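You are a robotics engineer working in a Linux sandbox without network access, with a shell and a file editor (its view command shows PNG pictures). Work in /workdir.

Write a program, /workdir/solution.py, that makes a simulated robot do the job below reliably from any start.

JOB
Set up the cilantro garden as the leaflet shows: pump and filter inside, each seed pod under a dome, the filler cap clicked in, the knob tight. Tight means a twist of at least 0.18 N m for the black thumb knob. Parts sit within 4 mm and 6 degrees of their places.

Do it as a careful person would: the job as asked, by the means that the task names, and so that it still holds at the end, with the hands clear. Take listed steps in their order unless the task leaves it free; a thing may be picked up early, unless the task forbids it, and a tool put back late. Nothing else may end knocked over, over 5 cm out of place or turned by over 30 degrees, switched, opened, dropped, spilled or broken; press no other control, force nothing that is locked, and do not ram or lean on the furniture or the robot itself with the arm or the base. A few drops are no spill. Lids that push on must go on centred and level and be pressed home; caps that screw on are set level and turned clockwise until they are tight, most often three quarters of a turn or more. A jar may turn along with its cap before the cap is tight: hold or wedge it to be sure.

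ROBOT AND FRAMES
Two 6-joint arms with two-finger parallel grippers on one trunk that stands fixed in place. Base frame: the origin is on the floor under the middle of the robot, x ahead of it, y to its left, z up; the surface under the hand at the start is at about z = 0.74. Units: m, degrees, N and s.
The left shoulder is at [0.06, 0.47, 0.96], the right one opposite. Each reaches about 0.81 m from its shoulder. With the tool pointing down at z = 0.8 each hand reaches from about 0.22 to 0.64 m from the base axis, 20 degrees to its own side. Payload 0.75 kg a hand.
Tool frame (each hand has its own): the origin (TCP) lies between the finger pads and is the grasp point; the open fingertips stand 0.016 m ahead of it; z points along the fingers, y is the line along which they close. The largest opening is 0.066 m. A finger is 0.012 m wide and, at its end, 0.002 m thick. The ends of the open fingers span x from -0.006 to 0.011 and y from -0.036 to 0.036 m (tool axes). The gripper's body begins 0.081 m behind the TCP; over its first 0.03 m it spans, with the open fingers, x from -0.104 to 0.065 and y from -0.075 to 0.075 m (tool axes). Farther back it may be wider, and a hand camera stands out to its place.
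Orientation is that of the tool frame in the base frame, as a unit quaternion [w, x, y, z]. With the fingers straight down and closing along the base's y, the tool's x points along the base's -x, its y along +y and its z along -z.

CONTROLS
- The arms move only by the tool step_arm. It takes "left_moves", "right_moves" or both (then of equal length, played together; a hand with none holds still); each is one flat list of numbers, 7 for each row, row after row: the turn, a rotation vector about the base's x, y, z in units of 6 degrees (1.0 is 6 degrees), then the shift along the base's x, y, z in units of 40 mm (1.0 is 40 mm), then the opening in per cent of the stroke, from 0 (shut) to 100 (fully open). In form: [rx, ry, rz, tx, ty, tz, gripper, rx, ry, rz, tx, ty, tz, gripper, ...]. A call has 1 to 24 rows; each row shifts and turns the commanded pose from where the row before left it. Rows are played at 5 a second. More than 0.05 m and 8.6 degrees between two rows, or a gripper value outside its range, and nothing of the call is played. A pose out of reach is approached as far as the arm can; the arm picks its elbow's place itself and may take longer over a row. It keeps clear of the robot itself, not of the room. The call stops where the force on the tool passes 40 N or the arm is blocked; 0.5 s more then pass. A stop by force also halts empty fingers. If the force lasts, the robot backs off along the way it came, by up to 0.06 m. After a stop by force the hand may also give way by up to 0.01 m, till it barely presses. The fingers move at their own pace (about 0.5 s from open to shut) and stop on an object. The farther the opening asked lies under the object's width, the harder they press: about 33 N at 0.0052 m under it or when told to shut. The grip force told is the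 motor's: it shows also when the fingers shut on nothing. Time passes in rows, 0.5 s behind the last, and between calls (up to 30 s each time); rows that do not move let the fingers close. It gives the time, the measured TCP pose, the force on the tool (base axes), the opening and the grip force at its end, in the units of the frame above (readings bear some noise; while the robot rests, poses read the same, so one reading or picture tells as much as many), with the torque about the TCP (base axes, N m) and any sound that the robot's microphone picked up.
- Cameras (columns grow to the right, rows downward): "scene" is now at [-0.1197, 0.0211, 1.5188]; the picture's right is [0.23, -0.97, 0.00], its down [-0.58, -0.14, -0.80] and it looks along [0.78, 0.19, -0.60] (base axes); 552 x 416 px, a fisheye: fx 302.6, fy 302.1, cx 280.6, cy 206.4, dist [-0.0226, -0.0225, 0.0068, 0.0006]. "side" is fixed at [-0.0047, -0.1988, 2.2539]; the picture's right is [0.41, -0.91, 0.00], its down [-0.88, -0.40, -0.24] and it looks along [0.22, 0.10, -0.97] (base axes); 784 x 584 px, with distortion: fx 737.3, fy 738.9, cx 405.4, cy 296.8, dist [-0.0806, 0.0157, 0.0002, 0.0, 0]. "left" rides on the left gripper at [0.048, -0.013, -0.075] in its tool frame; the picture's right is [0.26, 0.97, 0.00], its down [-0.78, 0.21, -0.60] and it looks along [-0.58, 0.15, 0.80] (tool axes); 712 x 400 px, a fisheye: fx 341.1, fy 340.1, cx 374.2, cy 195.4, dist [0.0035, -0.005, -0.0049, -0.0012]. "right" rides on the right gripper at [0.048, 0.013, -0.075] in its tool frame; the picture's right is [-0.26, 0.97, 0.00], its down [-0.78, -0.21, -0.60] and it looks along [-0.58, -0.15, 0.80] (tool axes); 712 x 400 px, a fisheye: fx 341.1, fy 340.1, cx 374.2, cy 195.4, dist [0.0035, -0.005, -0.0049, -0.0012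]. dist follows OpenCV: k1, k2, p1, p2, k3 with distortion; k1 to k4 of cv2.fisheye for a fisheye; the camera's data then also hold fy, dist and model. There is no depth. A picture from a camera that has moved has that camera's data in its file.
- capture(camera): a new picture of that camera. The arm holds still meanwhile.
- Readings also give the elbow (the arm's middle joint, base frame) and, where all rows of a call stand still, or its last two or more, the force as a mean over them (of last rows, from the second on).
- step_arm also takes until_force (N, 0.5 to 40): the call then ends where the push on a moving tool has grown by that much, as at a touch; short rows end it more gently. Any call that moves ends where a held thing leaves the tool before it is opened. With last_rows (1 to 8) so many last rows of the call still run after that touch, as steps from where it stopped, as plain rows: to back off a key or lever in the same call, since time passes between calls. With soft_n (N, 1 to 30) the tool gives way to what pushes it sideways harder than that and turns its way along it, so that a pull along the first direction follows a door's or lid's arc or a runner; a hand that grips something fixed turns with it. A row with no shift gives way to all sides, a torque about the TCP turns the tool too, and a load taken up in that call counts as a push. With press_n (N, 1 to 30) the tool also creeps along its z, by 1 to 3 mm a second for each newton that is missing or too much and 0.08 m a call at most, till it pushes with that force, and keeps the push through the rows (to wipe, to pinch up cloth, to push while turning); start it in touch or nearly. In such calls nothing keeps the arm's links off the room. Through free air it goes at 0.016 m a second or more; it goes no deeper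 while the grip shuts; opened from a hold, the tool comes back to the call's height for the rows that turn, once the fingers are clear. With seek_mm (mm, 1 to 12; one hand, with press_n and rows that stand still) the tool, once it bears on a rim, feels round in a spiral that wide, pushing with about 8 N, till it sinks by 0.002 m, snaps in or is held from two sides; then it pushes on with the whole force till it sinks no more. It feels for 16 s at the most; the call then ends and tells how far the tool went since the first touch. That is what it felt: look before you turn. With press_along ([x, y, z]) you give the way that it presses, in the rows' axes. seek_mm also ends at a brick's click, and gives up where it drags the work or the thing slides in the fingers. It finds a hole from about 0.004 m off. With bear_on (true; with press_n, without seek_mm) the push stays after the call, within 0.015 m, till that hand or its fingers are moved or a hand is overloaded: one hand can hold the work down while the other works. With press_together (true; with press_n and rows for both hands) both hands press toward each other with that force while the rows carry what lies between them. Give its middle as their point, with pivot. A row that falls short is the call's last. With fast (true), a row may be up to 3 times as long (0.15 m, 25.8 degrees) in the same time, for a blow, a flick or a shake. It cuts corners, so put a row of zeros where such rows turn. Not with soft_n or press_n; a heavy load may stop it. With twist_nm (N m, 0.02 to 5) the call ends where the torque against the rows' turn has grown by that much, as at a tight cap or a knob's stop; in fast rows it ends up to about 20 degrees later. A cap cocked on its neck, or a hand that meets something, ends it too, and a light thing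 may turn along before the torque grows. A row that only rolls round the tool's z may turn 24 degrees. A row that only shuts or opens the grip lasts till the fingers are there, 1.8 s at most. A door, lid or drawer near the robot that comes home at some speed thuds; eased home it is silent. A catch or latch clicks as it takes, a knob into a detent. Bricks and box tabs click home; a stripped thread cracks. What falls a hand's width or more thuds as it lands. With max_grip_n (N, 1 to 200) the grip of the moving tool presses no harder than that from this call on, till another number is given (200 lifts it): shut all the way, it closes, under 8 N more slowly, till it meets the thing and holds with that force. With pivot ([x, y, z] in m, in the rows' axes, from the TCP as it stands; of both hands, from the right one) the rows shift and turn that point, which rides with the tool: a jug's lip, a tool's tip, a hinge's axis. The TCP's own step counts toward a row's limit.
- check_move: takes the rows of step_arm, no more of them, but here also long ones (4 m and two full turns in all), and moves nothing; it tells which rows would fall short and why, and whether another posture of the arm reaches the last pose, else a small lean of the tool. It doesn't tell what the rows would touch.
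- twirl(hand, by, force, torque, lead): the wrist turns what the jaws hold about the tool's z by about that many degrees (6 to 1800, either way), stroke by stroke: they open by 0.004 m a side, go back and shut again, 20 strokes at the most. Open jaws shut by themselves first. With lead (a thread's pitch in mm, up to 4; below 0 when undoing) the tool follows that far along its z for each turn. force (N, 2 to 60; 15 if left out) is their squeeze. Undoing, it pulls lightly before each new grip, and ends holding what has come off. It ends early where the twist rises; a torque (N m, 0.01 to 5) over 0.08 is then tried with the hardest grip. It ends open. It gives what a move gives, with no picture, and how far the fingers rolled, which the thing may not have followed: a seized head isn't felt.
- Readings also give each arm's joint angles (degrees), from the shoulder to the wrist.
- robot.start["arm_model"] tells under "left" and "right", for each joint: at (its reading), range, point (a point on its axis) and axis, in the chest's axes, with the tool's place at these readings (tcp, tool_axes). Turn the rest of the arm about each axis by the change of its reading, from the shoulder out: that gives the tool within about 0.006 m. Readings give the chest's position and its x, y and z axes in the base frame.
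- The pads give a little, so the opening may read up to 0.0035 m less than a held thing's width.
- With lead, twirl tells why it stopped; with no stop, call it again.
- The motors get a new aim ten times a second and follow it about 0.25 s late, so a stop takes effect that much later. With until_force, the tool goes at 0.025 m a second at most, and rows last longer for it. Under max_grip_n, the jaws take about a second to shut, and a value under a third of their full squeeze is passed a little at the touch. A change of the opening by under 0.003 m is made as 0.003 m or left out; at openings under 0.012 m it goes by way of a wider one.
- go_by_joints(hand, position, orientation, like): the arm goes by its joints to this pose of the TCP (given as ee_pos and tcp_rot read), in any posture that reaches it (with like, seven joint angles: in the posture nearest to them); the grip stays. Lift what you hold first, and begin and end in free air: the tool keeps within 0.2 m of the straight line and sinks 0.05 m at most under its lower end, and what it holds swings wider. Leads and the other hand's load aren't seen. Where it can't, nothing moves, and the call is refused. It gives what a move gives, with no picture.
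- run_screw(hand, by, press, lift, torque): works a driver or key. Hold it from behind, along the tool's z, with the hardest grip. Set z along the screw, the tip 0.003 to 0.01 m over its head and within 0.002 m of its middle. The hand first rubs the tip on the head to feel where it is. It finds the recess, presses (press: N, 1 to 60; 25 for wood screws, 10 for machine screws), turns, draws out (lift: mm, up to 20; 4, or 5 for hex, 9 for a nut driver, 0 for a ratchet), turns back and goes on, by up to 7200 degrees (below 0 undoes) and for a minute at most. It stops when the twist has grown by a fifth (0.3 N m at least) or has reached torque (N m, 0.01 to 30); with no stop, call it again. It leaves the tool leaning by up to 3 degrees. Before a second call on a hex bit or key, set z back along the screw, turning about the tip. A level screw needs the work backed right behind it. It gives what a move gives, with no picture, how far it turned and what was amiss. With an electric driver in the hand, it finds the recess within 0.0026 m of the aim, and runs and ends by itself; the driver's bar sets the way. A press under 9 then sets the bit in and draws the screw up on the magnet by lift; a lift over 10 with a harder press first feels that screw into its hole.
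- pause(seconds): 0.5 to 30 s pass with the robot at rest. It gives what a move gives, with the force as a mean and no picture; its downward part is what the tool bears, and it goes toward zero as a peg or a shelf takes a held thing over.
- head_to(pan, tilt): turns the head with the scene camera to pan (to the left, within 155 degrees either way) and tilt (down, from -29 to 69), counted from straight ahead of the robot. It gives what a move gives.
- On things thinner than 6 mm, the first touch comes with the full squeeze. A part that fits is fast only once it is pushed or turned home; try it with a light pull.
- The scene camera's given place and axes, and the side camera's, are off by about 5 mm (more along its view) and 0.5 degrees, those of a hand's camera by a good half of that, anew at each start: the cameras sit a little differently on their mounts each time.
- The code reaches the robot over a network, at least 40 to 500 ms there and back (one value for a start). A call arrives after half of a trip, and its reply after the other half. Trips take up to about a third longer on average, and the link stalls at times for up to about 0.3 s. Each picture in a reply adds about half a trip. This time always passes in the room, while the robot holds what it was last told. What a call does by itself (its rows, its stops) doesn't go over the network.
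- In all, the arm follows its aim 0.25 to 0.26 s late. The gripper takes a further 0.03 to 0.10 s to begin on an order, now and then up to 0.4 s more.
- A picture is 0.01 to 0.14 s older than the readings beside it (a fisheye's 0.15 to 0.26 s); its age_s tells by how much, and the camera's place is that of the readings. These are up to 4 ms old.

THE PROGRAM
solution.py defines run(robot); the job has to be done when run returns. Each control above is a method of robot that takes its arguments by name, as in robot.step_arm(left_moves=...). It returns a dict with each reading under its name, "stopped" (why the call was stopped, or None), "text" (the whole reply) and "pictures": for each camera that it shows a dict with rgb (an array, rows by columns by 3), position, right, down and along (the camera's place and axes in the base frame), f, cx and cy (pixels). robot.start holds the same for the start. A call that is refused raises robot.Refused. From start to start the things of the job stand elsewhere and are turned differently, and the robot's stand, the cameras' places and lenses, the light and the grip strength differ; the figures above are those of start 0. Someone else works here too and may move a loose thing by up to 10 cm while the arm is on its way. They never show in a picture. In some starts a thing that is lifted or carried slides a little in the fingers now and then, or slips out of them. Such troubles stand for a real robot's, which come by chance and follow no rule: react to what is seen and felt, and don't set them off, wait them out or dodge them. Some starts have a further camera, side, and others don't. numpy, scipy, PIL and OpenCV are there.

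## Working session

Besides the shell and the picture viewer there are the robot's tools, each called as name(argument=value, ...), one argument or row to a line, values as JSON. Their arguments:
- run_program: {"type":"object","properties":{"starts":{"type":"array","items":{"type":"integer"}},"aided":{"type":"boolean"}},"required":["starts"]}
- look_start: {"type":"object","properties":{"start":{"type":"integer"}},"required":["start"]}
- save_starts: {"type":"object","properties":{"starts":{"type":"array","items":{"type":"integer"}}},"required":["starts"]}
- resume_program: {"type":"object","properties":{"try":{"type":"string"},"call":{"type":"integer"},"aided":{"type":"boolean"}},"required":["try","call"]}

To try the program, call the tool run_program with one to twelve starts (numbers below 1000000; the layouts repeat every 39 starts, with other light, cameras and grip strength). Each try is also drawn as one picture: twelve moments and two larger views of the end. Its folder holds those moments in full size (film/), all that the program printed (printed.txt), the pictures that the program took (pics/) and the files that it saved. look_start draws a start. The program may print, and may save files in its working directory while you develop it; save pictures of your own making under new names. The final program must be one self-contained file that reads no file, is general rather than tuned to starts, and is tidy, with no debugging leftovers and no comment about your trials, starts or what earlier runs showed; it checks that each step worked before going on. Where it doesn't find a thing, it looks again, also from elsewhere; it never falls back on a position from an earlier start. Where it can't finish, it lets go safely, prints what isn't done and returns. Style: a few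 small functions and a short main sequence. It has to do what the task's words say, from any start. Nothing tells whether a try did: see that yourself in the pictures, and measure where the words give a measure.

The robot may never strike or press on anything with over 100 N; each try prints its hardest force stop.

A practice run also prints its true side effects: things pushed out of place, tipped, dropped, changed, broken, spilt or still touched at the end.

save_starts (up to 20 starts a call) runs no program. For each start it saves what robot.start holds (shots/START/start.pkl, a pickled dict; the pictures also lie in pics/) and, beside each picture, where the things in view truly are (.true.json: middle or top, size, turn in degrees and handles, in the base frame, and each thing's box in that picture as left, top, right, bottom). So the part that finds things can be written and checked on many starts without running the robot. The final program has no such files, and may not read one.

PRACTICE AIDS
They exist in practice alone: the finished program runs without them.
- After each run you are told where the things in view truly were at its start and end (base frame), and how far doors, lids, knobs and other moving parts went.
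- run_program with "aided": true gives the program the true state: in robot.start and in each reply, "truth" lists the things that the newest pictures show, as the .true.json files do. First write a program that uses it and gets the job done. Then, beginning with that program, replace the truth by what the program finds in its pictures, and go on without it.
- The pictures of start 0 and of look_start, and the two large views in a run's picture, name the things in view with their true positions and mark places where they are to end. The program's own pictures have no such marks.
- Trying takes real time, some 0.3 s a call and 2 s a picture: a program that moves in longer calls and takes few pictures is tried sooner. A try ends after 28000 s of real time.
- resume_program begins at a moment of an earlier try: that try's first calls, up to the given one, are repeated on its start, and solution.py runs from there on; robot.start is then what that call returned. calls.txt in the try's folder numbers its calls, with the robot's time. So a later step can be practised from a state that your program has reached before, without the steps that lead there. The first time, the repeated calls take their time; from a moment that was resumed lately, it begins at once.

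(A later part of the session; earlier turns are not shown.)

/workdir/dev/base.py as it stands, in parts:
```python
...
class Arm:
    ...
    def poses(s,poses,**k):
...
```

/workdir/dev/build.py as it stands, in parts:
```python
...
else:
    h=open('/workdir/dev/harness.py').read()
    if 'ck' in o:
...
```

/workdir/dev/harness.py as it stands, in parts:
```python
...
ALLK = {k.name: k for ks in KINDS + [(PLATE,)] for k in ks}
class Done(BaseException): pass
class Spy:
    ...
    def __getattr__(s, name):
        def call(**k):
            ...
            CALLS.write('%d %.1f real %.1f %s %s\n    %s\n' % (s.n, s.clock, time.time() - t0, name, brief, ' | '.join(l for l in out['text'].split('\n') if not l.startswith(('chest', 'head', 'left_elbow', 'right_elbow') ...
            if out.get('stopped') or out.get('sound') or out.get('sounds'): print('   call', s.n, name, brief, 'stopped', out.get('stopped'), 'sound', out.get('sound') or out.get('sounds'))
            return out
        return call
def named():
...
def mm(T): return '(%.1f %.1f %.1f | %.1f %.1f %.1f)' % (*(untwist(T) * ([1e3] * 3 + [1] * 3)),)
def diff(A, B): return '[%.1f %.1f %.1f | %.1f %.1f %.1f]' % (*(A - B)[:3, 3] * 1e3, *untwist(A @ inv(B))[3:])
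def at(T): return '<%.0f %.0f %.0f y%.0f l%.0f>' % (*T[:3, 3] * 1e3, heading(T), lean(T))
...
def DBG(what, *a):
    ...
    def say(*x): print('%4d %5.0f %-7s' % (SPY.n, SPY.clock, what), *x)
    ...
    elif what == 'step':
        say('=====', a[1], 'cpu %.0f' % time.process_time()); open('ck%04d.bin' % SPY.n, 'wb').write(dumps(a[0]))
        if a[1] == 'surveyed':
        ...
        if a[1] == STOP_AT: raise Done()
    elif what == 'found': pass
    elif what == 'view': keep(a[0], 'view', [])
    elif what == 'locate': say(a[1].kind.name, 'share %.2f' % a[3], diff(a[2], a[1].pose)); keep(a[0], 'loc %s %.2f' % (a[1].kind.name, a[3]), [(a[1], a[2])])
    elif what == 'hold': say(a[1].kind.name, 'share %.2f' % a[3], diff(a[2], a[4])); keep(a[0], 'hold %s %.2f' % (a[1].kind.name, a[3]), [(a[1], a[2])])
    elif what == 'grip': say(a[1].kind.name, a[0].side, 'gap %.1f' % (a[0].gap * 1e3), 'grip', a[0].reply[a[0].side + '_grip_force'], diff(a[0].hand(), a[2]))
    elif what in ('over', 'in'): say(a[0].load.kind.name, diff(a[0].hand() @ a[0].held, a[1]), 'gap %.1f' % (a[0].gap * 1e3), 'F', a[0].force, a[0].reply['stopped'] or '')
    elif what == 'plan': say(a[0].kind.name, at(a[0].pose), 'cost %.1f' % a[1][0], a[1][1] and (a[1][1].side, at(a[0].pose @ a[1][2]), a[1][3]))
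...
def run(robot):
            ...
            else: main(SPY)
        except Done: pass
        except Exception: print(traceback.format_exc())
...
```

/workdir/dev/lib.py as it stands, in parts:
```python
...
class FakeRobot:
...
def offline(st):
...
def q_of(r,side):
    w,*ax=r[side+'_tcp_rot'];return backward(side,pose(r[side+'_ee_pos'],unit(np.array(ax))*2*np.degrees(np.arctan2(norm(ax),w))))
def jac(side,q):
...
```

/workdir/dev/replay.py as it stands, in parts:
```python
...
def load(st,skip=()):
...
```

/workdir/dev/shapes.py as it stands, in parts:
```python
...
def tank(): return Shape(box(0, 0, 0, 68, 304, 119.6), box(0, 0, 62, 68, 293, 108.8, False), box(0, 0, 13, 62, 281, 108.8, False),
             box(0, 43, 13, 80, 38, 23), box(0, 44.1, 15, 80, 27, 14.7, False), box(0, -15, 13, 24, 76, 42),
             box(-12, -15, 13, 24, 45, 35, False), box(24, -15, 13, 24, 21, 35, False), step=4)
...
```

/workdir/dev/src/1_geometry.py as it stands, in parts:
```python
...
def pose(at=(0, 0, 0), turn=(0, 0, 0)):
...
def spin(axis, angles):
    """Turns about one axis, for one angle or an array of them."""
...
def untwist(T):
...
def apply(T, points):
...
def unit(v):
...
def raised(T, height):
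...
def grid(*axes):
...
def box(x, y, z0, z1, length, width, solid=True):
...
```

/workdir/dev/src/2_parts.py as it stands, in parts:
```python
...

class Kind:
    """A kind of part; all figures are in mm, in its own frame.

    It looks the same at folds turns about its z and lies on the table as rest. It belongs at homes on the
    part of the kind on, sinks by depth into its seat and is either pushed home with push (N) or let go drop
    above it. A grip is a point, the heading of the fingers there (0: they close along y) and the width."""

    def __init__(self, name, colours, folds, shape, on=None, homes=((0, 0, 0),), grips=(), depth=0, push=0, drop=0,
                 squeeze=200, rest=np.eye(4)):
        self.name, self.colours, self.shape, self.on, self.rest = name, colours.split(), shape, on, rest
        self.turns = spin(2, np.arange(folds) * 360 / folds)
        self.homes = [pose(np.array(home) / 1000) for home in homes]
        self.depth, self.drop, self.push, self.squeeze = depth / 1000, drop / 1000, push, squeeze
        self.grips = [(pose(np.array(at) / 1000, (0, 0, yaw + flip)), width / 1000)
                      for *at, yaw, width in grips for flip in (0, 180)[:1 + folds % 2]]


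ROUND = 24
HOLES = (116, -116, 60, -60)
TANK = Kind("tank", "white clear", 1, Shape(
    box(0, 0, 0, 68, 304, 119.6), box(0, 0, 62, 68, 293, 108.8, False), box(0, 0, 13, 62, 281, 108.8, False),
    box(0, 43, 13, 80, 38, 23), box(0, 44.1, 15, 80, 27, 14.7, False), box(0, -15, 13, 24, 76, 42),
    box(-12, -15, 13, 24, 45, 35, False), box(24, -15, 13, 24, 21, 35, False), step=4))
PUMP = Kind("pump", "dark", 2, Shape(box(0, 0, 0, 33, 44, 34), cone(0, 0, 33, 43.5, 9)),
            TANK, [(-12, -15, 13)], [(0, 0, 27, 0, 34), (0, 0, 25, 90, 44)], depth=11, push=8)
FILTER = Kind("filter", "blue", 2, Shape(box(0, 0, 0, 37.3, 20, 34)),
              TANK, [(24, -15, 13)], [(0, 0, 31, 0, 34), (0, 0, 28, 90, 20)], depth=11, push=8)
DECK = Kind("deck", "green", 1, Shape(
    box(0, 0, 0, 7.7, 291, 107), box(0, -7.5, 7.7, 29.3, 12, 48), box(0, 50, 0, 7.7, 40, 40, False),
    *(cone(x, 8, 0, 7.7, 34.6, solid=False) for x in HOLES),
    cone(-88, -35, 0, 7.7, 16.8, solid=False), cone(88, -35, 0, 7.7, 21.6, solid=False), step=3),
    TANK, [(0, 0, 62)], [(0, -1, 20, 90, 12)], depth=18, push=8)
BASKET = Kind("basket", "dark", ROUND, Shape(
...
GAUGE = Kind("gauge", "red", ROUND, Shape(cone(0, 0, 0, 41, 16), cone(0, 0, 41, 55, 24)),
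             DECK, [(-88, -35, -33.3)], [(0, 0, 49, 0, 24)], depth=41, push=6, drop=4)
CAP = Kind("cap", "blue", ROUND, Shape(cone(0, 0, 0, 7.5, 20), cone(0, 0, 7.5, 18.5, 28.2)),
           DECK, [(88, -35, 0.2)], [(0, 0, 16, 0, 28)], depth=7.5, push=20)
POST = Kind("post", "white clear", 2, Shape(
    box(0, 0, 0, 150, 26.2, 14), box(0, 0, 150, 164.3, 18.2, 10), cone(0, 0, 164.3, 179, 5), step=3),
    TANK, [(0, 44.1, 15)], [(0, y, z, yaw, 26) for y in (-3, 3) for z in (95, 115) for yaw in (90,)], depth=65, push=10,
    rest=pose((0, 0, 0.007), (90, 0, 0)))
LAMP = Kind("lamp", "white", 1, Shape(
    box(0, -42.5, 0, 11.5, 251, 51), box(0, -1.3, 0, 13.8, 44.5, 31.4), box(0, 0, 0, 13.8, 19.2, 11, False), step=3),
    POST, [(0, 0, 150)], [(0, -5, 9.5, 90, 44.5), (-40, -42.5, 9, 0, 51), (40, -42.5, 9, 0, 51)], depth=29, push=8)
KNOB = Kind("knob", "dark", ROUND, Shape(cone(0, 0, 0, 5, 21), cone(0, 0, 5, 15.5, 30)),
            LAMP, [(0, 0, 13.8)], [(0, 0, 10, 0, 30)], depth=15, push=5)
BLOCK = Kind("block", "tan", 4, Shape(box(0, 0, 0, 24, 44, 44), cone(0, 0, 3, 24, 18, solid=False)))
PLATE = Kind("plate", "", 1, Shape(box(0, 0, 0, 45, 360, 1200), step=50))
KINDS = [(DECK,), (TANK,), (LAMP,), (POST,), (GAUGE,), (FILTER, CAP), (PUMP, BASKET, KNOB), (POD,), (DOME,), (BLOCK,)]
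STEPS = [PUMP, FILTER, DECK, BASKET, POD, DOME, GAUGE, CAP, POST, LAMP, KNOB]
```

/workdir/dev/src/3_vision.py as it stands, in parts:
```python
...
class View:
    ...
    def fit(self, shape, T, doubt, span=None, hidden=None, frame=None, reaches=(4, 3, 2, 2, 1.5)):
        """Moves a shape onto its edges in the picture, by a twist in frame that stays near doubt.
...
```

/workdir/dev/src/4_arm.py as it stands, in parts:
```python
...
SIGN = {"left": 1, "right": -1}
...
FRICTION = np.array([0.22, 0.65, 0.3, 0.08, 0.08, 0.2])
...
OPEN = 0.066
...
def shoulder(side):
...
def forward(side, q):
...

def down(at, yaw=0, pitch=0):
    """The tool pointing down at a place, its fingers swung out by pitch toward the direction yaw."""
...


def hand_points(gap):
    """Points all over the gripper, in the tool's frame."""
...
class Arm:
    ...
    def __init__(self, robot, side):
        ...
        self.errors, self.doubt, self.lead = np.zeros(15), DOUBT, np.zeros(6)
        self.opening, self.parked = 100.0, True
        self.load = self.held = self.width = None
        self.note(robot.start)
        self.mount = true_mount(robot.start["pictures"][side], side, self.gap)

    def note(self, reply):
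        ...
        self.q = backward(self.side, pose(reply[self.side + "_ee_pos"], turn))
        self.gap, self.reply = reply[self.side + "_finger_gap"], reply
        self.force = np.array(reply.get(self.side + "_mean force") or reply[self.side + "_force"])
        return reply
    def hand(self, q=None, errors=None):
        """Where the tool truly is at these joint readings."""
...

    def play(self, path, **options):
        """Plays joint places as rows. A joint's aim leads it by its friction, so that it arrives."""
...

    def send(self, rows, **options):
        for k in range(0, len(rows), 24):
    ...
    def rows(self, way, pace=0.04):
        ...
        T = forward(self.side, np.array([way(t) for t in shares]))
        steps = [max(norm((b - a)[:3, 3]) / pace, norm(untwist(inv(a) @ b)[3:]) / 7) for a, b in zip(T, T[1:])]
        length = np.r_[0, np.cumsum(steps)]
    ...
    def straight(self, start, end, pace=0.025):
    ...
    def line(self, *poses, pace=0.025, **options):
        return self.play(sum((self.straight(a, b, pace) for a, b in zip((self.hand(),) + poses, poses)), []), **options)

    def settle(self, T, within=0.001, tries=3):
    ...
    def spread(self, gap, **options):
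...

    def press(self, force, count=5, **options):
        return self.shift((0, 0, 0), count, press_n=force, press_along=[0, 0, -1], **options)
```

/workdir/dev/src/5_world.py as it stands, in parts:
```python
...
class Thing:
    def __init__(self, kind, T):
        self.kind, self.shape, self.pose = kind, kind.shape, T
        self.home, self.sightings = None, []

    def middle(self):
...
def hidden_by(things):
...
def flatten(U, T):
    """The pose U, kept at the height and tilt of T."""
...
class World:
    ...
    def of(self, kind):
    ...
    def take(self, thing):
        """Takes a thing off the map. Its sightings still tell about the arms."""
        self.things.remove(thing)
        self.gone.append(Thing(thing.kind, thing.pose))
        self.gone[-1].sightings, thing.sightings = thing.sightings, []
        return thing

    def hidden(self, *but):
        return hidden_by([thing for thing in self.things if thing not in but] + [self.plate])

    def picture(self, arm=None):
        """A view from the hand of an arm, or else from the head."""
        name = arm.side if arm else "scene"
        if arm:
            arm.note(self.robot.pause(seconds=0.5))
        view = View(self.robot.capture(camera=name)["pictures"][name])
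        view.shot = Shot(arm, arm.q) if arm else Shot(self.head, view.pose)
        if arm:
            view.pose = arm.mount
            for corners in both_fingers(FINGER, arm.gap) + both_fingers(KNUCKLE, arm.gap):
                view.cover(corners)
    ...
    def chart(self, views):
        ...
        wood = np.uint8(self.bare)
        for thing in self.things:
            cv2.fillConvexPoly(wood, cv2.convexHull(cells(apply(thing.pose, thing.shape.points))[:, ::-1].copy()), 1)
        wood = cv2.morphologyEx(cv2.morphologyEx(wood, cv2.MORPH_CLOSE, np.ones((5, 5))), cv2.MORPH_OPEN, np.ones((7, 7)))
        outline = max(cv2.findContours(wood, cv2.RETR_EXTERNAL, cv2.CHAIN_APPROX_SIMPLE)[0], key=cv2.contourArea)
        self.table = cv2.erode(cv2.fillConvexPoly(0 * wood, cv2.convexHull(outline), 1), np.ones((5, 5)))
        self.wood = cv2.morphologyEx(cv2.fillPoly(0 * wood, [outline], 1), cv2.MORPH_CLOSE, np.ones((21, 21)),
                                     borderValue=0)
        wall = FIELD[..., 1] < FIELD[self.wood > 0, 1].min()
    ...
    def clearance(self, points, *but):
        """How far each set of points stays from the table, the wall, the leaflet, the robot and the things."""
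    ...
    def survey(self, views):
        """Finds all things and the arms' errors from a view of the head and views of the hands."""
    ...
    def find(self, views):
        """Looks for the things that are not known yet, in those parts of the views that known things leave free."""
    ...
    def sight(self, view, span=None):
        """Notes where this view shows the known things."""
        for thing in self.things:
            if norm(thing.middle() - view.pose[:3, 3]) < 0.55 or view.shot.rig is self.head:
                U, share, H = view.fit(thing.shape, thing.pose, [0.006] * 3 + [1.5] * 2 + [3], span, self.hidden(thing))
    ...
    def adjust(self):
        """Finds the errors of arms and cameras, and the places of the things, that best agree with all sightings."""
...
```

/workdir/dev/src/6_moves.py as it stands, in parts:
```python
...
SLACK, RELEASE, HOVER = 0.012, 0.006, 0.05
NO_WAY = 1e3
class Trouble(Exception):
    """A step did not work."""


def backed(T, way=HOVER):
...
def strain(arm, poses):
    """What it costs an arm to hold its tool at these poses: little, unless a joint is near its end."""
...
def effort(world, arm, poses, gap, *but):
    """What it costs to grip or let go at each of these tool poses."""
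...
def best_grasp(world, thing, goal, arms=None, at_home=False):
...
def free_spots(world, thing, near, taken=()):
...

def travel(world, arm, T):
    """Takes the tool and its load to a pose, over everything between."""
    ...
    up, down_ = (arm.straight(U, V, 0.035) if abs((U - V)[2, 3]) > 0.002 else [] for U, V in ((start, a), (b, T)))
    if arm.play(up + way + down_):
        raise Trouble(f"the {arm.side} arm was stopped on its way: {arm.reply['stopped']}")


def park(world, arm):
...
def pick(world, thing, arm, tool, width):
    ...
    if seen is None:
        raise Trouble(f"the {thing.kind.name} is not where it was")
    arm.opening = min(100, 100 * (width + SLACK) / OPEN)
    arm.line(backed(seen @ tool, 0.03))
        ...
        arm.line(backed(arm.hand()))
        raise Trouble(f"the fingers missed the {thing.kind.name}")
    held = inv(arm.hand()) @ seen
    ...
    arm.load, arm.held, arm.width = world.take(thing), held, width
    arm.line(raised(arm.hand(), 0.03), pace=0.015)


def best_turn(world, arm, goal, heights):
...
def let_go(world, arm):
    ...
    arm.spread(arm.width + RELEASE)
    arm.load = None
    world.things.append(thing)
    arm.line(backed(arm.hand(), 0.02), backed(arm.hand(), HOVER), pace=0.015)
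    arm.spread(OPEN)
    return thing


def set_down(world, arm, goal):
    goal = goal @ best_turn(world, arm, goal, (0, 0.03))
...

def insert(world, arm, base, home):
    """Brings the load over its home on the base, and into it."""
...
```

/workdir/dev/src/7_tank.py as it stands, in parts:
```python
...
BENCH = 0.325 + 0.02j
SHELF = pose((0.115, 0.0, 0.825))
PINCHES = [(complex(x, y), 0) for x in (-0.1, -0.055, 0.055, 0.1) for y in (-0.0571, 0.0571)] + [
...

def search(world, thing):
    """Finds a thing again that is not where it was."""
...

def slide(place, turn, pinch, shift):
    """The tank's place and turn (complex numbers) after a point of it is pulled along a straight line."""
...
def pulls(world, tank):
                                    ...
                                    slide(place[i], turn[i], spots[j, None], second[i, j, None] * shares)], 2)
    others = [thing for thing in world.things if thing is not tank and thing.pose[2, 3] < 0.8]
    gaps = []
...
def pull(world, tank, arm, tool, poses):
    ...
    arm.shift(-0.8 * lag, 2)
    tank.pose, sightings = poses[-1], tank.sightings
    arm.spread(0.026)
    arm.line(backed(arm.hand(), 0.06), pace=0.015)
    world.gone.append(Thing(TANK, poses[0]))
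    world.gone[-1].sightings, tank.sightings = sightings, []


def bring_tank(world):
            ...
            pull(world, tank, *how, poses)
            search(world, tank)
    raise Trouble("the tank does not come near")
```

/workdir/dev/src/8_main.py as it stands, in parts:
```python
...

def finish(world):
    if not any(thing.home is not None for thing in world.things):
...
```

View /workdir/tmp/m.png

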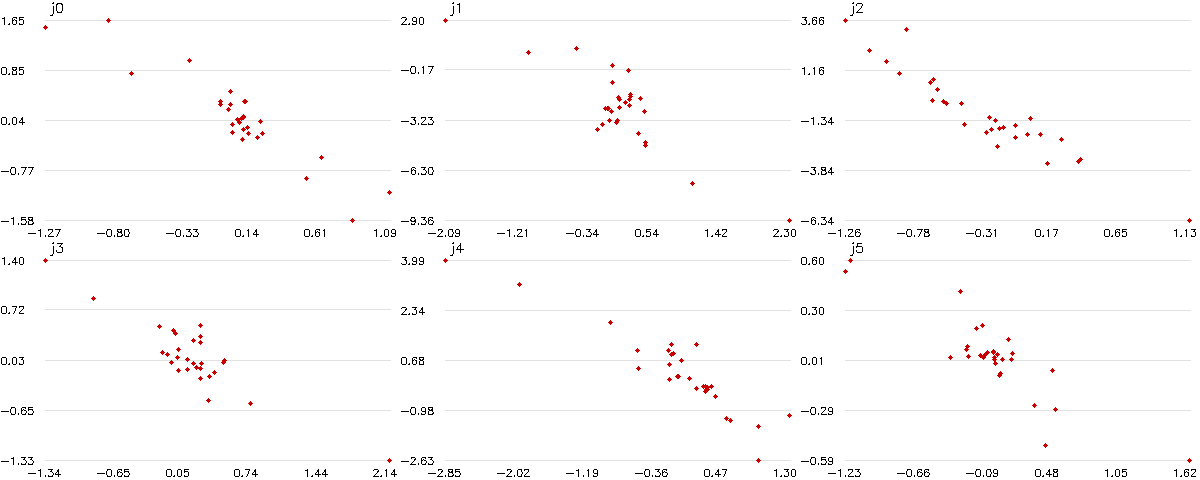

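```bash
cd /workdir/dev; . ~/.env; python - <<'EOF'
def sub(p,a,b,n=1):
    s=open(p).read();assert a in s,(p,a);open(p,'w').write(s.replace(a,b,n))
def between(p,a,b,new):
    s=open(p).read();i=s.index(a);j=s.index(b,i) if b else len(s);open(p,'w').write(s[:i]+new+s[j:])
# ---- parts
p='src/2_parts.py'
between(p,'class Kind','ROUND = 24','''class Kind:
    """A kind of part; all figures are in mm, in its own frame.

    It looks the same at folds turns about its z and lies on the table as rest. It belongs at homes on the
    part of the kind on, sinks by depth into its seat and is either pushed home with push (N) or let go drop
    above it. A grip is a point, the heading of the fingers there (0: they close along y) and the width."""

    def __init__(self, name, colours, folds, shape, on=None, homes=((0, 0, 0),), grips=(), depth=0, push=0, drop=0,
                 entries=(), squeeze=200, rest=np.eye(4)):
        self.name, self.colours, self.shape, self.on, self.rest = name, colours.split(), shape, on, rest
        self.turns = spin(2, np.arange(folds) * 360 / folds)
        self.homes = [pose(np.array(home) / 1000) for home in homes]
        self.depth, self.drop, self.push, self.squeeze, self.entries = depth / 1000, drop / 1000, push, squeeze, entries
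        self.grips = [(pose(np.array(at) / 1000, (0, 0, yaw + flip)), width / 1000)
                      for *at, yaw, width in grips for flip in (0, 180)[:1 + folds % 2]]


def entry(height, corner, tilts, aside=2.2):
    """The way into a close fit that begins at this height above home: poses, and the force at each.

    The part dips one corner in, clear of the walls by aside (below 0 for a hole that goes over a peg), slides
    that corner against the walls and comes upright along them."""
    pivot, way = pose((*np.array(corner) / 1000, 0)), np.sign(corner) * np.sign(aside)
    turn = np.array([-tilts[1], tilts[0], 0])
    return [(pose((*(-way * abs(aside) * clear / 1000), (height - sunk) / 1000)) @ pivot @ pose(turn=turn * tilt) @ inv(pivot),
             np.r_[way * across, -downward])
            for sunk, clear, tilt, across, downward in ((-3, 1, 1, 0, 0), (3, 1, 1, 0, 0), (3.5, -0.3, 1, 1.2, 0.5),
                                                        (5, 0, 0, 0.8, 1.5), (6, 0, 0, 0, 2))]


''')
sub(p,'[(0, 0, 27, 0, 34), (0, 0, 25, 90, 44)], depth=11, push=8)','[(0, 0, 27, 0, 34), (0, 0, 25, 90, 44)], depth=11, push=6,\n            entries=[entry(11, (22, 17), (5.5, 7))])')
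sub(p,'[(0, 0, 31, 0, 34), (0, 0, 28, 90, 20)], depth=11, push=8)','[(0, 0, 31, 0, 34), (0, 0, 28, 90, 20)], depth=11, push=6,\n              entries=[entry(11, (10, 17), (9, 6))], squeeze=15)')
sub(p,'box(0, -7.5, 7.7, 29.3, 12, 48)','box(0, -7.5, 7.7, 29.3, 13, 48)')
sub(p,'[(0, -1, 20, 90, 12)], depth=18, push=8)','[(0, -1, 20, 90, 14)], depth=18, push=6,\n    entries=[entry(18, (20, 0), (3.5, 0), -2), entry(6, (0, 53.5), (0, 2.5), 2.5)])')
sub(p,'depth=41, push=6, drop=4)','depth=41, drop=4, entries=[entry(41, (8, 0), (11, 0))])')
sub(p,'depth=7.5, push=20)','depth=7.5, push=22, entries=[entry(7.5, (10, 0), (6, 0), 1.5)])')
sub(p,'depth=65, push=10,\n','depth=65, push=6,\n    entries=[entry(65, (13.1, 7), (7, 10))],')
sub(p,"],    rest=","], rest=")
sub(p,'depth=29, push=8)','depth=29, push=6,\n    entries=[entry(14.3, (9.6, 5.5), (7, 5), -1.5)])')
sub(p,'[(0, 0, 10, 0, 30)], depth=15, push=5)','[(-2.5, 0, 10, 0, 30)], depth=15, push=3)')
sub(p,'box(0, 0, 0, 45, 360, 1200)','box(0, 0, 0, 53, 360, 1200)')
sub('src/7_tank.py','0.0, 0.825))','0.0, 0.833))')
# ---- arm
p='src/4_arm.py'
sub(p,'DOUBT =','STIFFNESS = np.array([80, 170, 225, 44, 87, 25])\nDOUBT =')
sub(p,'def down(at','''def give(side, q, force):
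    """How far the joints' aims have to lead them for the tool to push with this force."""
    levers = (forward(side, q + 0.01 * np.eye(6)) - forward(side, q))[:, :3, 3] / np.radians(0.01)
    return np.degrees(levers @ force / STIFFNESS)


def down(at''')
sub(p,'''        self.opening, self.parked = 100.0, True
''','''        self.opening, self.parked = 100.0, True
        self.meant = self.push = None
''')
sub(p,'''        self.force = np.array(reply.get''','''        if self.push is None or reply.get("stopped"):
            self.meant, self.push = self.q, None
        self.force = np.array(reply.get''')
between(p,'    def play(','    def send(','''    def play(self, path, pushes=None, **options):
        """Plays joint places as rows. A joint's aim leads it by its friction, so that it arrives.

        With pushes, the tool is in touch and pushes with these forces; its aim then does not follow the readings."""
        def aim(q, push):
            return forward(self.side, q + self.lead + (0 if push is None else give(self.side, q, push)))
        last, rows = self.meant, []
        old = aim(last, self.push)
        for q, self.push in zip(path, pushes or [None] * len(path)):
            moved = np.abs(q - last) > np.where((q - last) * self.lead > 0, 0, 0.03 + FRICTION / 5)
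            self.lead, last = np.where(moved, np.sign(q - last) * FRICTION, self.lead), np.where(moved, q, last)
            new = aim(last, self.push)
            rows.append([*untwist(new @ inv(old))[3:] / 6, *(new - old)[:3, 3] / 0.04, self.opening])
            old, self.meant = new, last
        return self.send(rows, **options)

''')
sub(p,'''        steps = [max(norm((b - a)[:3, 3]) / pace, norm(untwist(inv(a) @ b)[3:]) / 7) for a, b in zip(T, T[1:])]''',
'''        steps = [max(norm((b - a)[:3, 3]) / pace, norm(untwist(inv(a) @ b)[3:]) / min(7, 1200 * pace))
                 for a, b in zip(T, T[1:])]''')
sub(p,'''        return self.play(sum((self.straight(a, b, pace) for a, b in zip((self.hand(),) + poses, poses)), []), **options)
''','''        starts = (self.hand(self.meant),) + poses
        return self.play(sum((self.straight(a, b, pace) for a, b in zip(starts, poses)), []), **options)

    def work(self, *steps, pace=0.003, **options):
        """Goes through poses in touch with something; each step is a pose and the force to push with there."""
        path, pushes, start = [], [np.zeros(3) if self.push is None else self.push], self.hand(self.meant)
        for T, force in steps:
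            rows = self.straight(start, T, pace)
            rows += rows[-1:] * int(norm(force - pushes[-1]) / 5 + 1)
            pushes += [*np.linspace(pushes[-1], force, len(rows))[1:], np.array(force, float)]
            path, start = path + rows, T
        return self.play(path, pushes[1:], **options)
''')
between(p,'\n    def press(',None,'\n\n')
# ---- world
p='src/5_world.py'
sub(p,'self.home, self.sightings = None, []','self.home = self.seat = None\n        self.sightings = []')
sub(p,'''        self.things.remove(thing)
        self.gone.append(Thing(thing.kind, thing.pose))
        self.gone[-1].sightings, thing.sightings = thing.sightings, []
        return thing
''','''        self.things.remove(thing)
        self.forget(thing)
        thing.home = thing.seat = None
        return thing

    def forget(self, thing):
        """Parts a thing that moves from its sightings. They still tell about the arms."""
        self.gone.append(Thing(thing.kind, thing.pose))
        self.gone[-1].sightings, thing.sightings = thing.sightings, []

    def garden(self):
        return [thing for thing in self.things if thing.kind is TANK or thing.home is not None]

    def move_garden(self, move):
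        for thing in self.garden():
            self.forget(thing)
            thing.pose = move @ thing.pose
''')
sub(p,'''        """Takes a thing off the map. Its sightings still tell about the arms."""\n''','')
sub(p,'''            if norm(thing.middle() - view.pose[:3, 3]) < 0.55 or view.shot.rig is self.head:''',
'''            near = norm(thing.middle() - view.pose[:3, 3]) < 0.55 or view.shot.rig is self.head
            if near and (thing.home is None or thing.kind is DECK):''')
s=open(p).read().rstrip()+'''
        for thing in self.things:
            if thing.seat is not None and thing.kind is not DECK:
                thing.pose = self.of(thing.kind.on)[0].pose @ thing.seat


'''
open(p,'w').write(s)
# ---- moves
p='src/6_moves.py'
between(p,'def insert(',None,'''def lower(world, arm, goal):
    """Takes the load down into its seat at goal, and tells whether it got there."""
    kind = arm.load.kind

    def tool(T):
        return goal @ T @ inv(arm.held)

    def above(T):
        return (inv(tool(T) @ arm.held) @ arm.hand() @ arm.held)[2, 3]
    start, end = pose((0, 0, kind.depth + 0.004)), pose((0, 0, kind.drop))
    if not kind.entries or kind.entries[0][0][0][2, 3] < kind.depth:
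        arm.line(tool(start))
        arm.settle(tool(start), 0.0013)
    for steps in kind.entries:
        tilted = tool(kind.turns @ steps[1][0] @ inv(kind.turns))
        turn = kind.turns[effort(world, arm, tilted, arm.width).argmin()]
        (first, _), *way = [(tool(turn @ T @ inv(turn)), (goal @ turn)[:3, :3] @ force) for T, force in steps]
        if arm.push is None:
            arm.line(first, pace=0.012)
            arm.settle(first, 0.001)
            DBG("over", arm, goal, first)
        else:
            way.insert(0, (first, np.zeros(3)))
        arm.work(*way)
        DBG("in", arm, goal, way[-1][0])
        if above(steps[-1][0]) > 0.0025:
            return False
    while above(end) > 0.025:
        step = raised(end, above(end) - 0.02)
        if arm.work((tool(step), (0, 0, 0)), pace=0.007) or above(step) > 0.01:
            return False
    arm.work((tool(end), (0, 0, 0)), *[(tool(end), (0, 0, -kind.push))] * (2 * bool(kind.push)), pace=0.007)
    DBG("in", arm, goal, tool(end))
    return above(end) < (0.016 if kind is KNOB else 0.002 if kind.push else 0.004)


def insert(world, arm, base, home):
    """Brings the load over its home on the base, and into it."""
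    kind = arm.load.kind
    home = home @ best_turn(world, arm, base.pose @ home, (kind.drop, kind.depth + 0.012))
    travel(world, arm, raised(base.pose @ home, kind.depth + 0.014) @ inv(arm.held))
    for _ in range(4):
        view = look(world, arm)
        check_hold(arm, view)
        seen = locate(world, view, base, loose=base.home is not None and base.kind is not DECK)
        if seen is None:
            raise Trouble(f"the {base.kind.name} is not where it was", base)
        if lower(world, arm, seen @ home):
            if kind.push:
                arm.work((arm.hand(), (0, 0, -1)))
            return home
        arm.line(raised(seen @ home, kind.depth + 0.014) @ inv(arm.held), pace=0.012)
        check_grip(arm)
    raise Trouble(f"the {kind.name} did not go in", base)


def tighten(world, arm):
    for _ in range(4):
        arm.push = None
        reply = arm.note(world.robot.twirl(hand=arm.side, by=1080, force=15, torque=0.3, lead=0.8))
        DBG("twirl", reply["text"][-600:], arm.hand())
        if reply["stopped"]:
            return


def install(world, kind, home):
    base = world.of(kind.on)[0]
    goal = base.pose @ raised(home, kind.drop)
    plans = [(best_grasp(world, thing, goal, at_home=True), thing) for thing in world.of(kind) if thing.home is None]
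    if not plans:
        raise Trouble(f"a {kind.name} is missing")
    plan, thing = min(plans, key=lambda p: p[0][0])
    if plan[0] >= NO_WAY:
        put_aside(world, thing, goal[:3, 3], then=goal)
        plan = best_grasp(world, thing, goal, at_home=True)
        if plan[0] >= NO_WAY:
            raise Trouble(f"the {kind.name} can't be brought to its place", thing)
    arm = plan[1]
    DBG("plan", thing, plan)
    pick(world, thing, *plan[1:])
    seat = insert(world, arm, base, home)
    if kind is KNOB:
        tighten(world, arm)
    let_go(world, arm)
    thing.pose, thing.home, thing.seat = base.pose @ seat, home, seat
    view = look(world, arm)
    locate(world, view, thing, loose=True)
    locate(world, view, base)


''')
sub(p,'''    """A step did not work."""
''','''    """A step did not work. It may name the thing that has to be looked at again."""

    def __init__(self, message, thing=None):
        super().__init__(message)
        self.thing = thing
''')
sub(p,'''    if arm.play(up + way + down_):
        raise Trouble(f"the {arm.side} arm was stopped on its way: {arm.reply['stopped']}")
''','''    stopped = arm.play(up + way + down_)
    check_grip(arm)
    if stopped:
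        raise Trouble(f"the {arm.side} arm was stopped on its way: {stopped}")
''')
sub(p,'''def travel(world''','''def check_grip(arm):
    if arm.load and arm.gap < arm.width - 0.008:
        thing, arm.load = arm.load, None
        thing.pose = arm.hand() @ arm.held
        raise Trouble(f"the {thing.kind.name} slipped out of the fingers", thing)


def travel(world''')
sub(p,'''        raise Trouble(f"the {thing.kind.name} is not where it was")
    arm.opening = min''','''        raise Trouble(f"the {thing.kind.name} is not where it was", thing)
    arm.opening = min''')
sub(p,'''raise Trouble(f"the fingers missed the {thing.kind.name}")''','''raise Trouble(f"the fingers missed the {thing.kind.name}", thing)''')
sub(p,'''    arm.line(raised(arm.hand(), 0.03), pace=0.015)
''','''    arm.line(raised(arm.hand(), 0.03), pace=0.015)
    check_grip(arm)
''')
sub(p,'''    arm.load = None
    world.things.append(thing)
    arm.line(backed(arm.hand(), 0.02), backed(arm.hand(), HOVER), pace=0.015)
    arm.spread(OPEN)
''','''    arm.load = None
    world.things.append(thing)
    start = arm.hand(arm.meant)
    arm.line(backed(start, 0.025), pace=0.012)
    arm.opening = 100 if arm.width > 0.04 else arm.opening
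    arm.line(backed(start, HOVER))
    arm.spread(OPEN)
''')
sub(p,'''    arm.line(backed(start, 0.025), pace=0.012)
    arm.opening = 100 if arm.width > 0.04 else arm.opening
    arm.line(backed(start, HOVER))
''','''    arm.line(backed(start, 0.02), backed(start, HOVER), pace=0.015)
''')
# ---- tank
p='src/7_tank.py'
between(p,'def search(','def slide(','''def track_garden(world):
    """Finds the tank with all that is on it again, from the head. Gives that view."""
    for arm in world.arms:
        if not arm.parked:
            park(world, arm)
    view, garden = world.picture(), world.garden()
    top = garden[0] if len(garden) < 4 else world.of(DECK)[0]
    hidden, fits = hidden_by([world.plate]), []
    for x, y, yaw in grid((0, -0.07, 0.07), (0, -0.07, 0.07), (0, -14, 14, -28, 28)):
        T = pose(top.pose[:3, 3] + [x, y, 0], (0, 0, yaw)) @ pose(-top.pose[:3, 3]) @ top.pose
        fits.append(view.fit(top.shape, T, [0.04, 0.04, 0.001, 0.1, 0.1, 8], [0.04, 0.04, 0, 0, 0, 8], hidden))
    T, share, _ = max(fits, key=lambda fit: fit[1])
    DBG("locate", view, top, T, share)
    if share < 0.3:
        raise Trouble("the tank is lost")
    world.move_garden(flatten(T, top.pose) @ inv(top.pose))
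    return view


''')
sub(p,'''    tank.pose, sightings = poses[-1], tank.sightings
''','''    world.move_garden(poses[-1] @ inv(tank.pose))
''')
sub(p,'''    world.gone.append(Thing(TANK, poses[0]))
    world.gone[-1].sightings, tank.sightings = sightings, []
''','')
sub(p,'            search(world, tank)\n','            track_garden(world)\n')
sub(p,'if thing is not tank and thing.pose[2, 3] < 0.8]','if thing not in world.garden() and thing.pose[2, 3] < 0.8]')
# ---- main
p='src/8_main.py'
between(p,'def finish(',None,'''def look_around(world, arm, place):
    """Views of the hand from above, around a place."""
    views, way = [], (place - shoulder(arm.side))[:2]
    yaw = np.degrees(np.arctan2(way[1], way[0]))
    for turn, reach in ((0, 0.07), (-50, 0), (50, 0)):
        x, y = shoulder(arm.side)[:2] + unit(way) * np.clip(norm(way) + reach, 0.25, 0.52)
        T = down((x, y, 0.95), yaw + turn, np.clip(200 * (norm(way) + reach - 0.52), 0, 30))
        T = raised(T, 0.07 * (world.clearance(apply(T, hand_points(OPEN))) < 0.03))
        if strain(arm, T) < NO_WAY:
            arm.opening = 100
            travel(world, arm, T)
            views.append(world.picture(arm))
    return views


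def recover(world, thing):
    """Frees the hands and maps anew what may have moved."""
    views = [track_garden(world)]
    for arm in world.arms:
        if arm.load:
            spots = [SHELF @ spin(2, yaw) for yaw in (90, -90)] if arm.load.kind is DECK else itertools.islice(
                free_spots(world, arm.load, arm.load.middle()), 300)
            for spot in spots:
                tools = raised(spot, 0.008) @ arm.load.kind.turns @ inv(arm.held)
                if effort(world, arm, tools, arm.width + RELEASE).min() < NO_WAY:
                    set_down(world, arm, spot)
                    break
            else:
                raise Trouble(f"there is no place to put the {arm.load.kind.name} down")
    if thing and thing not in world.garden():
        if thing in world.things:
            world.take(thing)
        arm = min(world.arms, key=lambda a: norm(thing.middle() - shoulder(a.side)))
        views += look_around(world, arm, thing.middle())
    world.find(views)
    for view in views:
        world.sight(view)
    world.adjust()
    DBG("map", world)


def attempt(world, step, *arguments):
    for _ in range(4):
        try:
            return step(world, *arguments)
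        except Trouble as trouble:
            print("Trying again:", trouble)
            recover(world, trouble.thing)
    DBG("gave up", step.__name__)


def finish(world):
    for kind in STEPS:
        for home in kind.homes:
            if not any(thing.home is home for thing in world.things):
                DBG("step", world, kind.name)
                attempt(world, put_in, kind, home)
    for arm in world.arms:
        park(world, arm)


def put_in(world, kind, home):
    if world.of(DECK) and world.of(DECK)[0].home is None:
        bring_tank(world)
    install(world, kind, home)


def main(robot):
    world = World(robot)
    survey(world)
    DBG("step", world, "surveyed")
    finish(world)
''')
p='harness.py'
sub(p,"""say(a[0].load.kind.name, diff(a[0].hand() @ a[0].held, a[1]), 'gap""","""say(a[0].load.kind.name, 'to home', mm(inv(a[1]) @ a[0].hand() @ a[0].held), 'to aim', mm(inv(a[2] @ a[0].held) @ a[0].hand() @ a[0].held), 'gap""")
sub(p,"    elif what == 'found': pass\n","    elif what == 'found':\n        if SPY.n > 50: say(a[0].kind.name, at(a[0].pose), '%.2f' % a[1])\n    elif what == 'map': say(len(a[0].things), 'things')\n")
sub(p,"print('   call', s.n, name, brief, 'stopped', out.get('stopped'), 'sound', out.get('sound') or out.get('sounds'))","print('   call', s.n, name, brief, 'stopped', out.get('stopped'), 'sound', out.get('sound') or out.get('sounds'))\n            new = [k for k in out if k not in KEYS]; KEYS.update(new)\n            if new and s.n > 3: print('   new keys', {k: str(out[k])[:150] for k in new})")
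sub(p,"class Done(","KEYS = set()\nclass Done(")
sub(p,"""        except Done: pass""","""            DBG('view', WORLD.picture())
        except Done: pass""")
EOF
cat src/2_parts.py | sed -n 38,80p; python build.py
```

```text
    box(-12, -15, 13, 24, 45, 35, False), box(24, -15, 13, 24, 21, 35, False), step=4))
PUMP = Kind("pump", "dark", 2, Shape(box(0, 0, 0, 33, 44, 34), cone(0, 0, 33, 43.5, 9)),
            TANK, [(-12, -15, 13)], [(0, 0, 27, 0, 34), (0, 0, 25, 90, 44)], depth=11, push=6,
            entries=[entry(11, (22, 17), (5.5, 7))])
FILTER = Kind("filter", "blue", 2, Shape(box(0, 0, 0, 37.3, 20, 34)),
              TANK, [(24, -15, 13)], [(0, 0, 31, 0, 34), (0, 0, 28, 90, 20)], depth=11, push=6,
              entries=[entry(11, (10, 17), (9, 6))], squeeze=15)
DECK = Kind("deck", "green", 1, Shape(
    box(0, 0, 0, 7.7, 291, 107), box(0, -7.5, 7.7, 29.3, 13, 48), box(0, 50, 0, 7.7, 40, 40, False),
    *(cone(x, 8, 0, 7.7, 34.6, solid=False) for x in HOLES),
    cone(-88, -35, 0, 7.7, 16.8, solid=False), cone(88, -35, 0, 7.7, 21.6, solid=False), step=3),
    TANK, [(0, 0, 62)], [(0, -1, 20, 90, 14)], depth=18, push=6,
    entries=[entry(18, (20, 0), (3.5, 0), -2), entry(6, (0, 53.5), (0, 2.5), 2.5)])
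BASKET = Kind("basket", "dark", ROUND, Shape(
    cone(0, 0, 0, 35, 25, 33.4), cone(0, 0, 35, 43.8, 41), cone(0, 0, 4, 43.8, 20, 27.8, False)),
    DECK, [(x, 8, -27.3) for x in HOLES], [(0, 0, 39, 0, 41)], depth=35, drop=6, squeeze=20)
POD = Kind("pod", "brown", ROUND, Shape(cone(0, 0, 0, 46.5, 20.6, 26.5)),
           DECK, [(x, 8, -24) for x in HOLES], [(0, 0, 40, 0, 26)], depth=41, drop=9, squeeze=15)
DOME = Kind("dome", "clear", ROUND, Shape(
    cone(0, 0, 0, 27, 48.5), cone(0, 0, 27, 31, 48.5, 44), cone(0, 0, 31, 35, 44, 33), cone(0, 0, 35, 38, 33, 16),
    smooth=True), DECK, [(x, 8, 7.7) for x in HOLES], [(0, 0, 16, 0, 48.5)], depth=16, drop=2, squeeze=15)
GAUGE = Kind("gauge", "red", ROUND, Shape(cone(0, 0, 0, 41, 16), cone(0, 0, 41, 55, 24)),
             DECK, [(-88, -35, -33.3)], [(0, 0, 49, 0, 24)], depth=41, drop=4, entries=[entry(41, (8, 0), (11, 0))])
CAP = Kind("cap", "blue", ROUND, Shape(cone(0, 0, 0, 7.5, 20), cone(0, 0, 7.5, 18.5, 28.2)),
           DECK, [(88, -35, 0.2)], [(0, 0, 16, 0, 28)], depth=7.5, push=22, entries=[entry(7.5, (10, 0), (6, 0), 1.5)])
POST = Kind("post", "white clear", 2, Shape(
    box(0, 0, 0, 150, 26.2, 14), box(0, 0, 150, 164.3, 18.2, 10), cone(0, 0, 164.3, 179, 5), step=3),
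    TANK, [(0, 44.1, 15)], [(0, y, z, yaw, 26) for y in (-3, 3) for z in (95, 115) for yaw in (90,)], depth=65, push=6,
    entries=[entry(65, (13.1, 7), (7, 10))], rest=pose((0, 0, 0.007), (90, 0, 0)))
LAMP = Kind("lamp", "white", 1, Shape(
    box(0, -42.5, 0, 11.5, 251, 51), box(0, -1.3, 0, 13.8, 44.5, 31.4), box(0, 0, 0, 13.8, 19.2, 11, False), step=3),
    POST, [(0, 0, 150)], [(0, -5, 9.5, 90, 44.5), (-40, -42.5, 9, 0, 51), (40, -42.5, 9, 0, 51)], depth=29, push=6,
    entries=[entry(14.3, (9.6, 5.5), (7, 5), -1.5)])
KNOB = Kind("knob", "dark", ROUND, Shape(cone(0, 0, 0, 5, 21), cone(0, 0, 5, 15.5, 30)),
            LAMP, [(0, 0, 13.8)], [(-2.5, 0, 10, 0, 30)], depth=15, push=3)
BLOCK = Kind("block", "tan", 4, Shape(box(0, 0, 0, 24, 44, 44), cone(0, 0, 3, 24, 18, solid=False)))
PLATE = Kind("plate", "", 1, Shape(box(0, 0, 0, 53, 360, 1200), step=50))
KINDS = [(DECK,), (TANK,), (LAMP,), (POST,), (GAUGE,), (FILTER, CAP), (PUMP, BASKET, KNOB), (POD,), (DOME,), (BLOCK,)]
STEPS = [PUMP, FILTER, DECK, BASKET, POD, DOME, GAUGE, CAP, POST, LAMP, KNOB]


1533 lines 77162
```

```bash
cd /workdir/dev; . ~/.env; cat > ed.py <<'EOF'
import glob
def P(n): return glob.glob(f'/workdir/dev/src/{n}_*.py')[0] if isinstance(n,int) else n
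def sub(p,a,b,n=1):
    p=P(p);s=open(p).read();assert a in s,(p,a);open(p,'w').write(s.replace(a,b,n))
def between(p,a,b,new):
    p=P(p);s=open(p).read();i=s.index(a);j=s.index(b,i) if b else len(s);open(p,'w').write(s[:i]+new+s[j:])
EOF
python - <<'EOF'
from ed import *
sub(2,'entry(18, (20, 0)','entry(18, (20, -1)')
sub(6,'> 0.0025:\n            return False','> 0.0035:\n            return False')
between(8,'def attempt(','def finish(','''def attempt(world, step, *arguments):
    trouble = None
    for _ in range(4):
        try:
            if trouble:
                recover(world, trouble.thing)
            return step(world, *arguments)
        except Trouble as newest:
            trouble = newest
            print("Trouble:", trouble)
    recover(world, trouble.thing)
    DBG("gave up", step.__name__)


''')
EOF
cat > fake.py <<'EOF'
import lib
from lib import *
from scipy.spatial.transform import Rotation as Rot
class Sim:
    class Refused(Exception): pass
    def __init__(s):
        s.start=FakeRobot.start;s.T={d:forward(d,q_of(s.start,d)) for d in SIGN};s.gap={d:.066 for d in SIGN};s.t=0;s.n=0;s.width=.03
    def reply(s):
        r={'stopped':None,'text':''};s.t+=.8;s.n+=1
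        for d in SIGN:
            x,y,z,w=Rot.from_matrix(s.T[d][:3,:3]).as_quat();r.update({d+'_ee_pos':s.T[d][:3,3].copy(),d+'_tcp_rot':[w,x,y,z],d+'_finger_gap':s.gap[d],d+'_force':[0,0,0],d+'_torque':[0,0,0]})
        return r
    def step_arm(s,**k):
        for d in SIGN:
            for r in np.reshape(k.get(d+'_moves',[]),(-1,7)):
                assert norm(r[:3])*6<=8.6 and norm(r[3:6])*.04<=.05,r
                p=s.T[d][:3,3]+r[3:6]*.04;s.T[d]=pose(turn=r[:3]*6)@s.T[d];s.T[d][:3,3]=p;s.t+=.2;s.gap[d]=r[6]*.00066 or s.width
        return s.reply()
    def pause(s,seconds): s.t+=seconds-.5;return s.reply()
    def twirl(s,**k): return dict(s.reply(),stopped='tight')
lib.FRICTION=FRICTION*1e-3;lib.STIFFNESS=STIFFNESS*1e3
lib.look=lambda w,a:w.robot.pause(.5);lib.locate=lambda w,v,t,loose=0:t.pose;lib.check_hold=lambda a,v:0
def tg(w):
    for a in w.arms:
        if not a.parked: park(w,a)
lib.track_garden=tg
_pick=lib.pick
def pick(w,t,a,tool,width): w.robot.width=width;_pick(w,t,a,tool,width)
lib.pick=pick
def rec(w,t): raise SystemExit
lib.recover=rec
def D(k,*a):
    if k=='plan': print('%s%s%.1f@%d'%(a[0].kind.name,a[1][1].side[0],a[1][0],w.robot.t),end=' ')
lib.DBG=D
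for st in map(int,sys.argv[1:]):
    w,V=offline(st);w.robot=Sim()
    for a in w.arms: a.robot=w.robot;a.parked=False
    t0=time.time();finish(w);print('\n',st,'calls',w.robot.n,'sim %.0f'%w.robot.t,'cpu %.0f'%(time.time()-t0))
EOF
(python fake.py 47 & python fake.py 5; wait) 2>&1 | tail -30
```

```text
deckl0.1@0 pumpl0.1@50 filterl1.0@77 deckl0.0@107 basketr0.4@137 basketr3.8@167 basketr0.7@193 basketl5.9@226 podr1.0@266 podr4.4@291 podr1.0@321 podl4.7@347 domer0.1@379 domer2.9@407 domer0.3@431 domer3.7@454 gaugel0.1@480 capl1.9@510 postl6.2@543 lampl5.2@583 knobl2.1@615 
 47 calls 366 sim 652 cpu 16
deckl0.0@0 pumpl0.2@155 filterl0.9@183 deckl0.0@218 basketr0.4@248 basketr3.9@273 basketr0.4@298 basketr1.8@322 podr1.0@350 podr4.5@377 podr1.1@403 podr5.1@433 domer0.1@456 domer3.0@488 domer0.3@515 domer1.6@538 gaugel0.1@562 capl1.4@591 postl6.0@625 lampl1.8@664 knobl2.0@700 
 5 calls 418 sim 734 cpu 23
```

```bash
cd /workdir/dev; . ~/.env; python build.py
```

```text
1537 lines 77267
```

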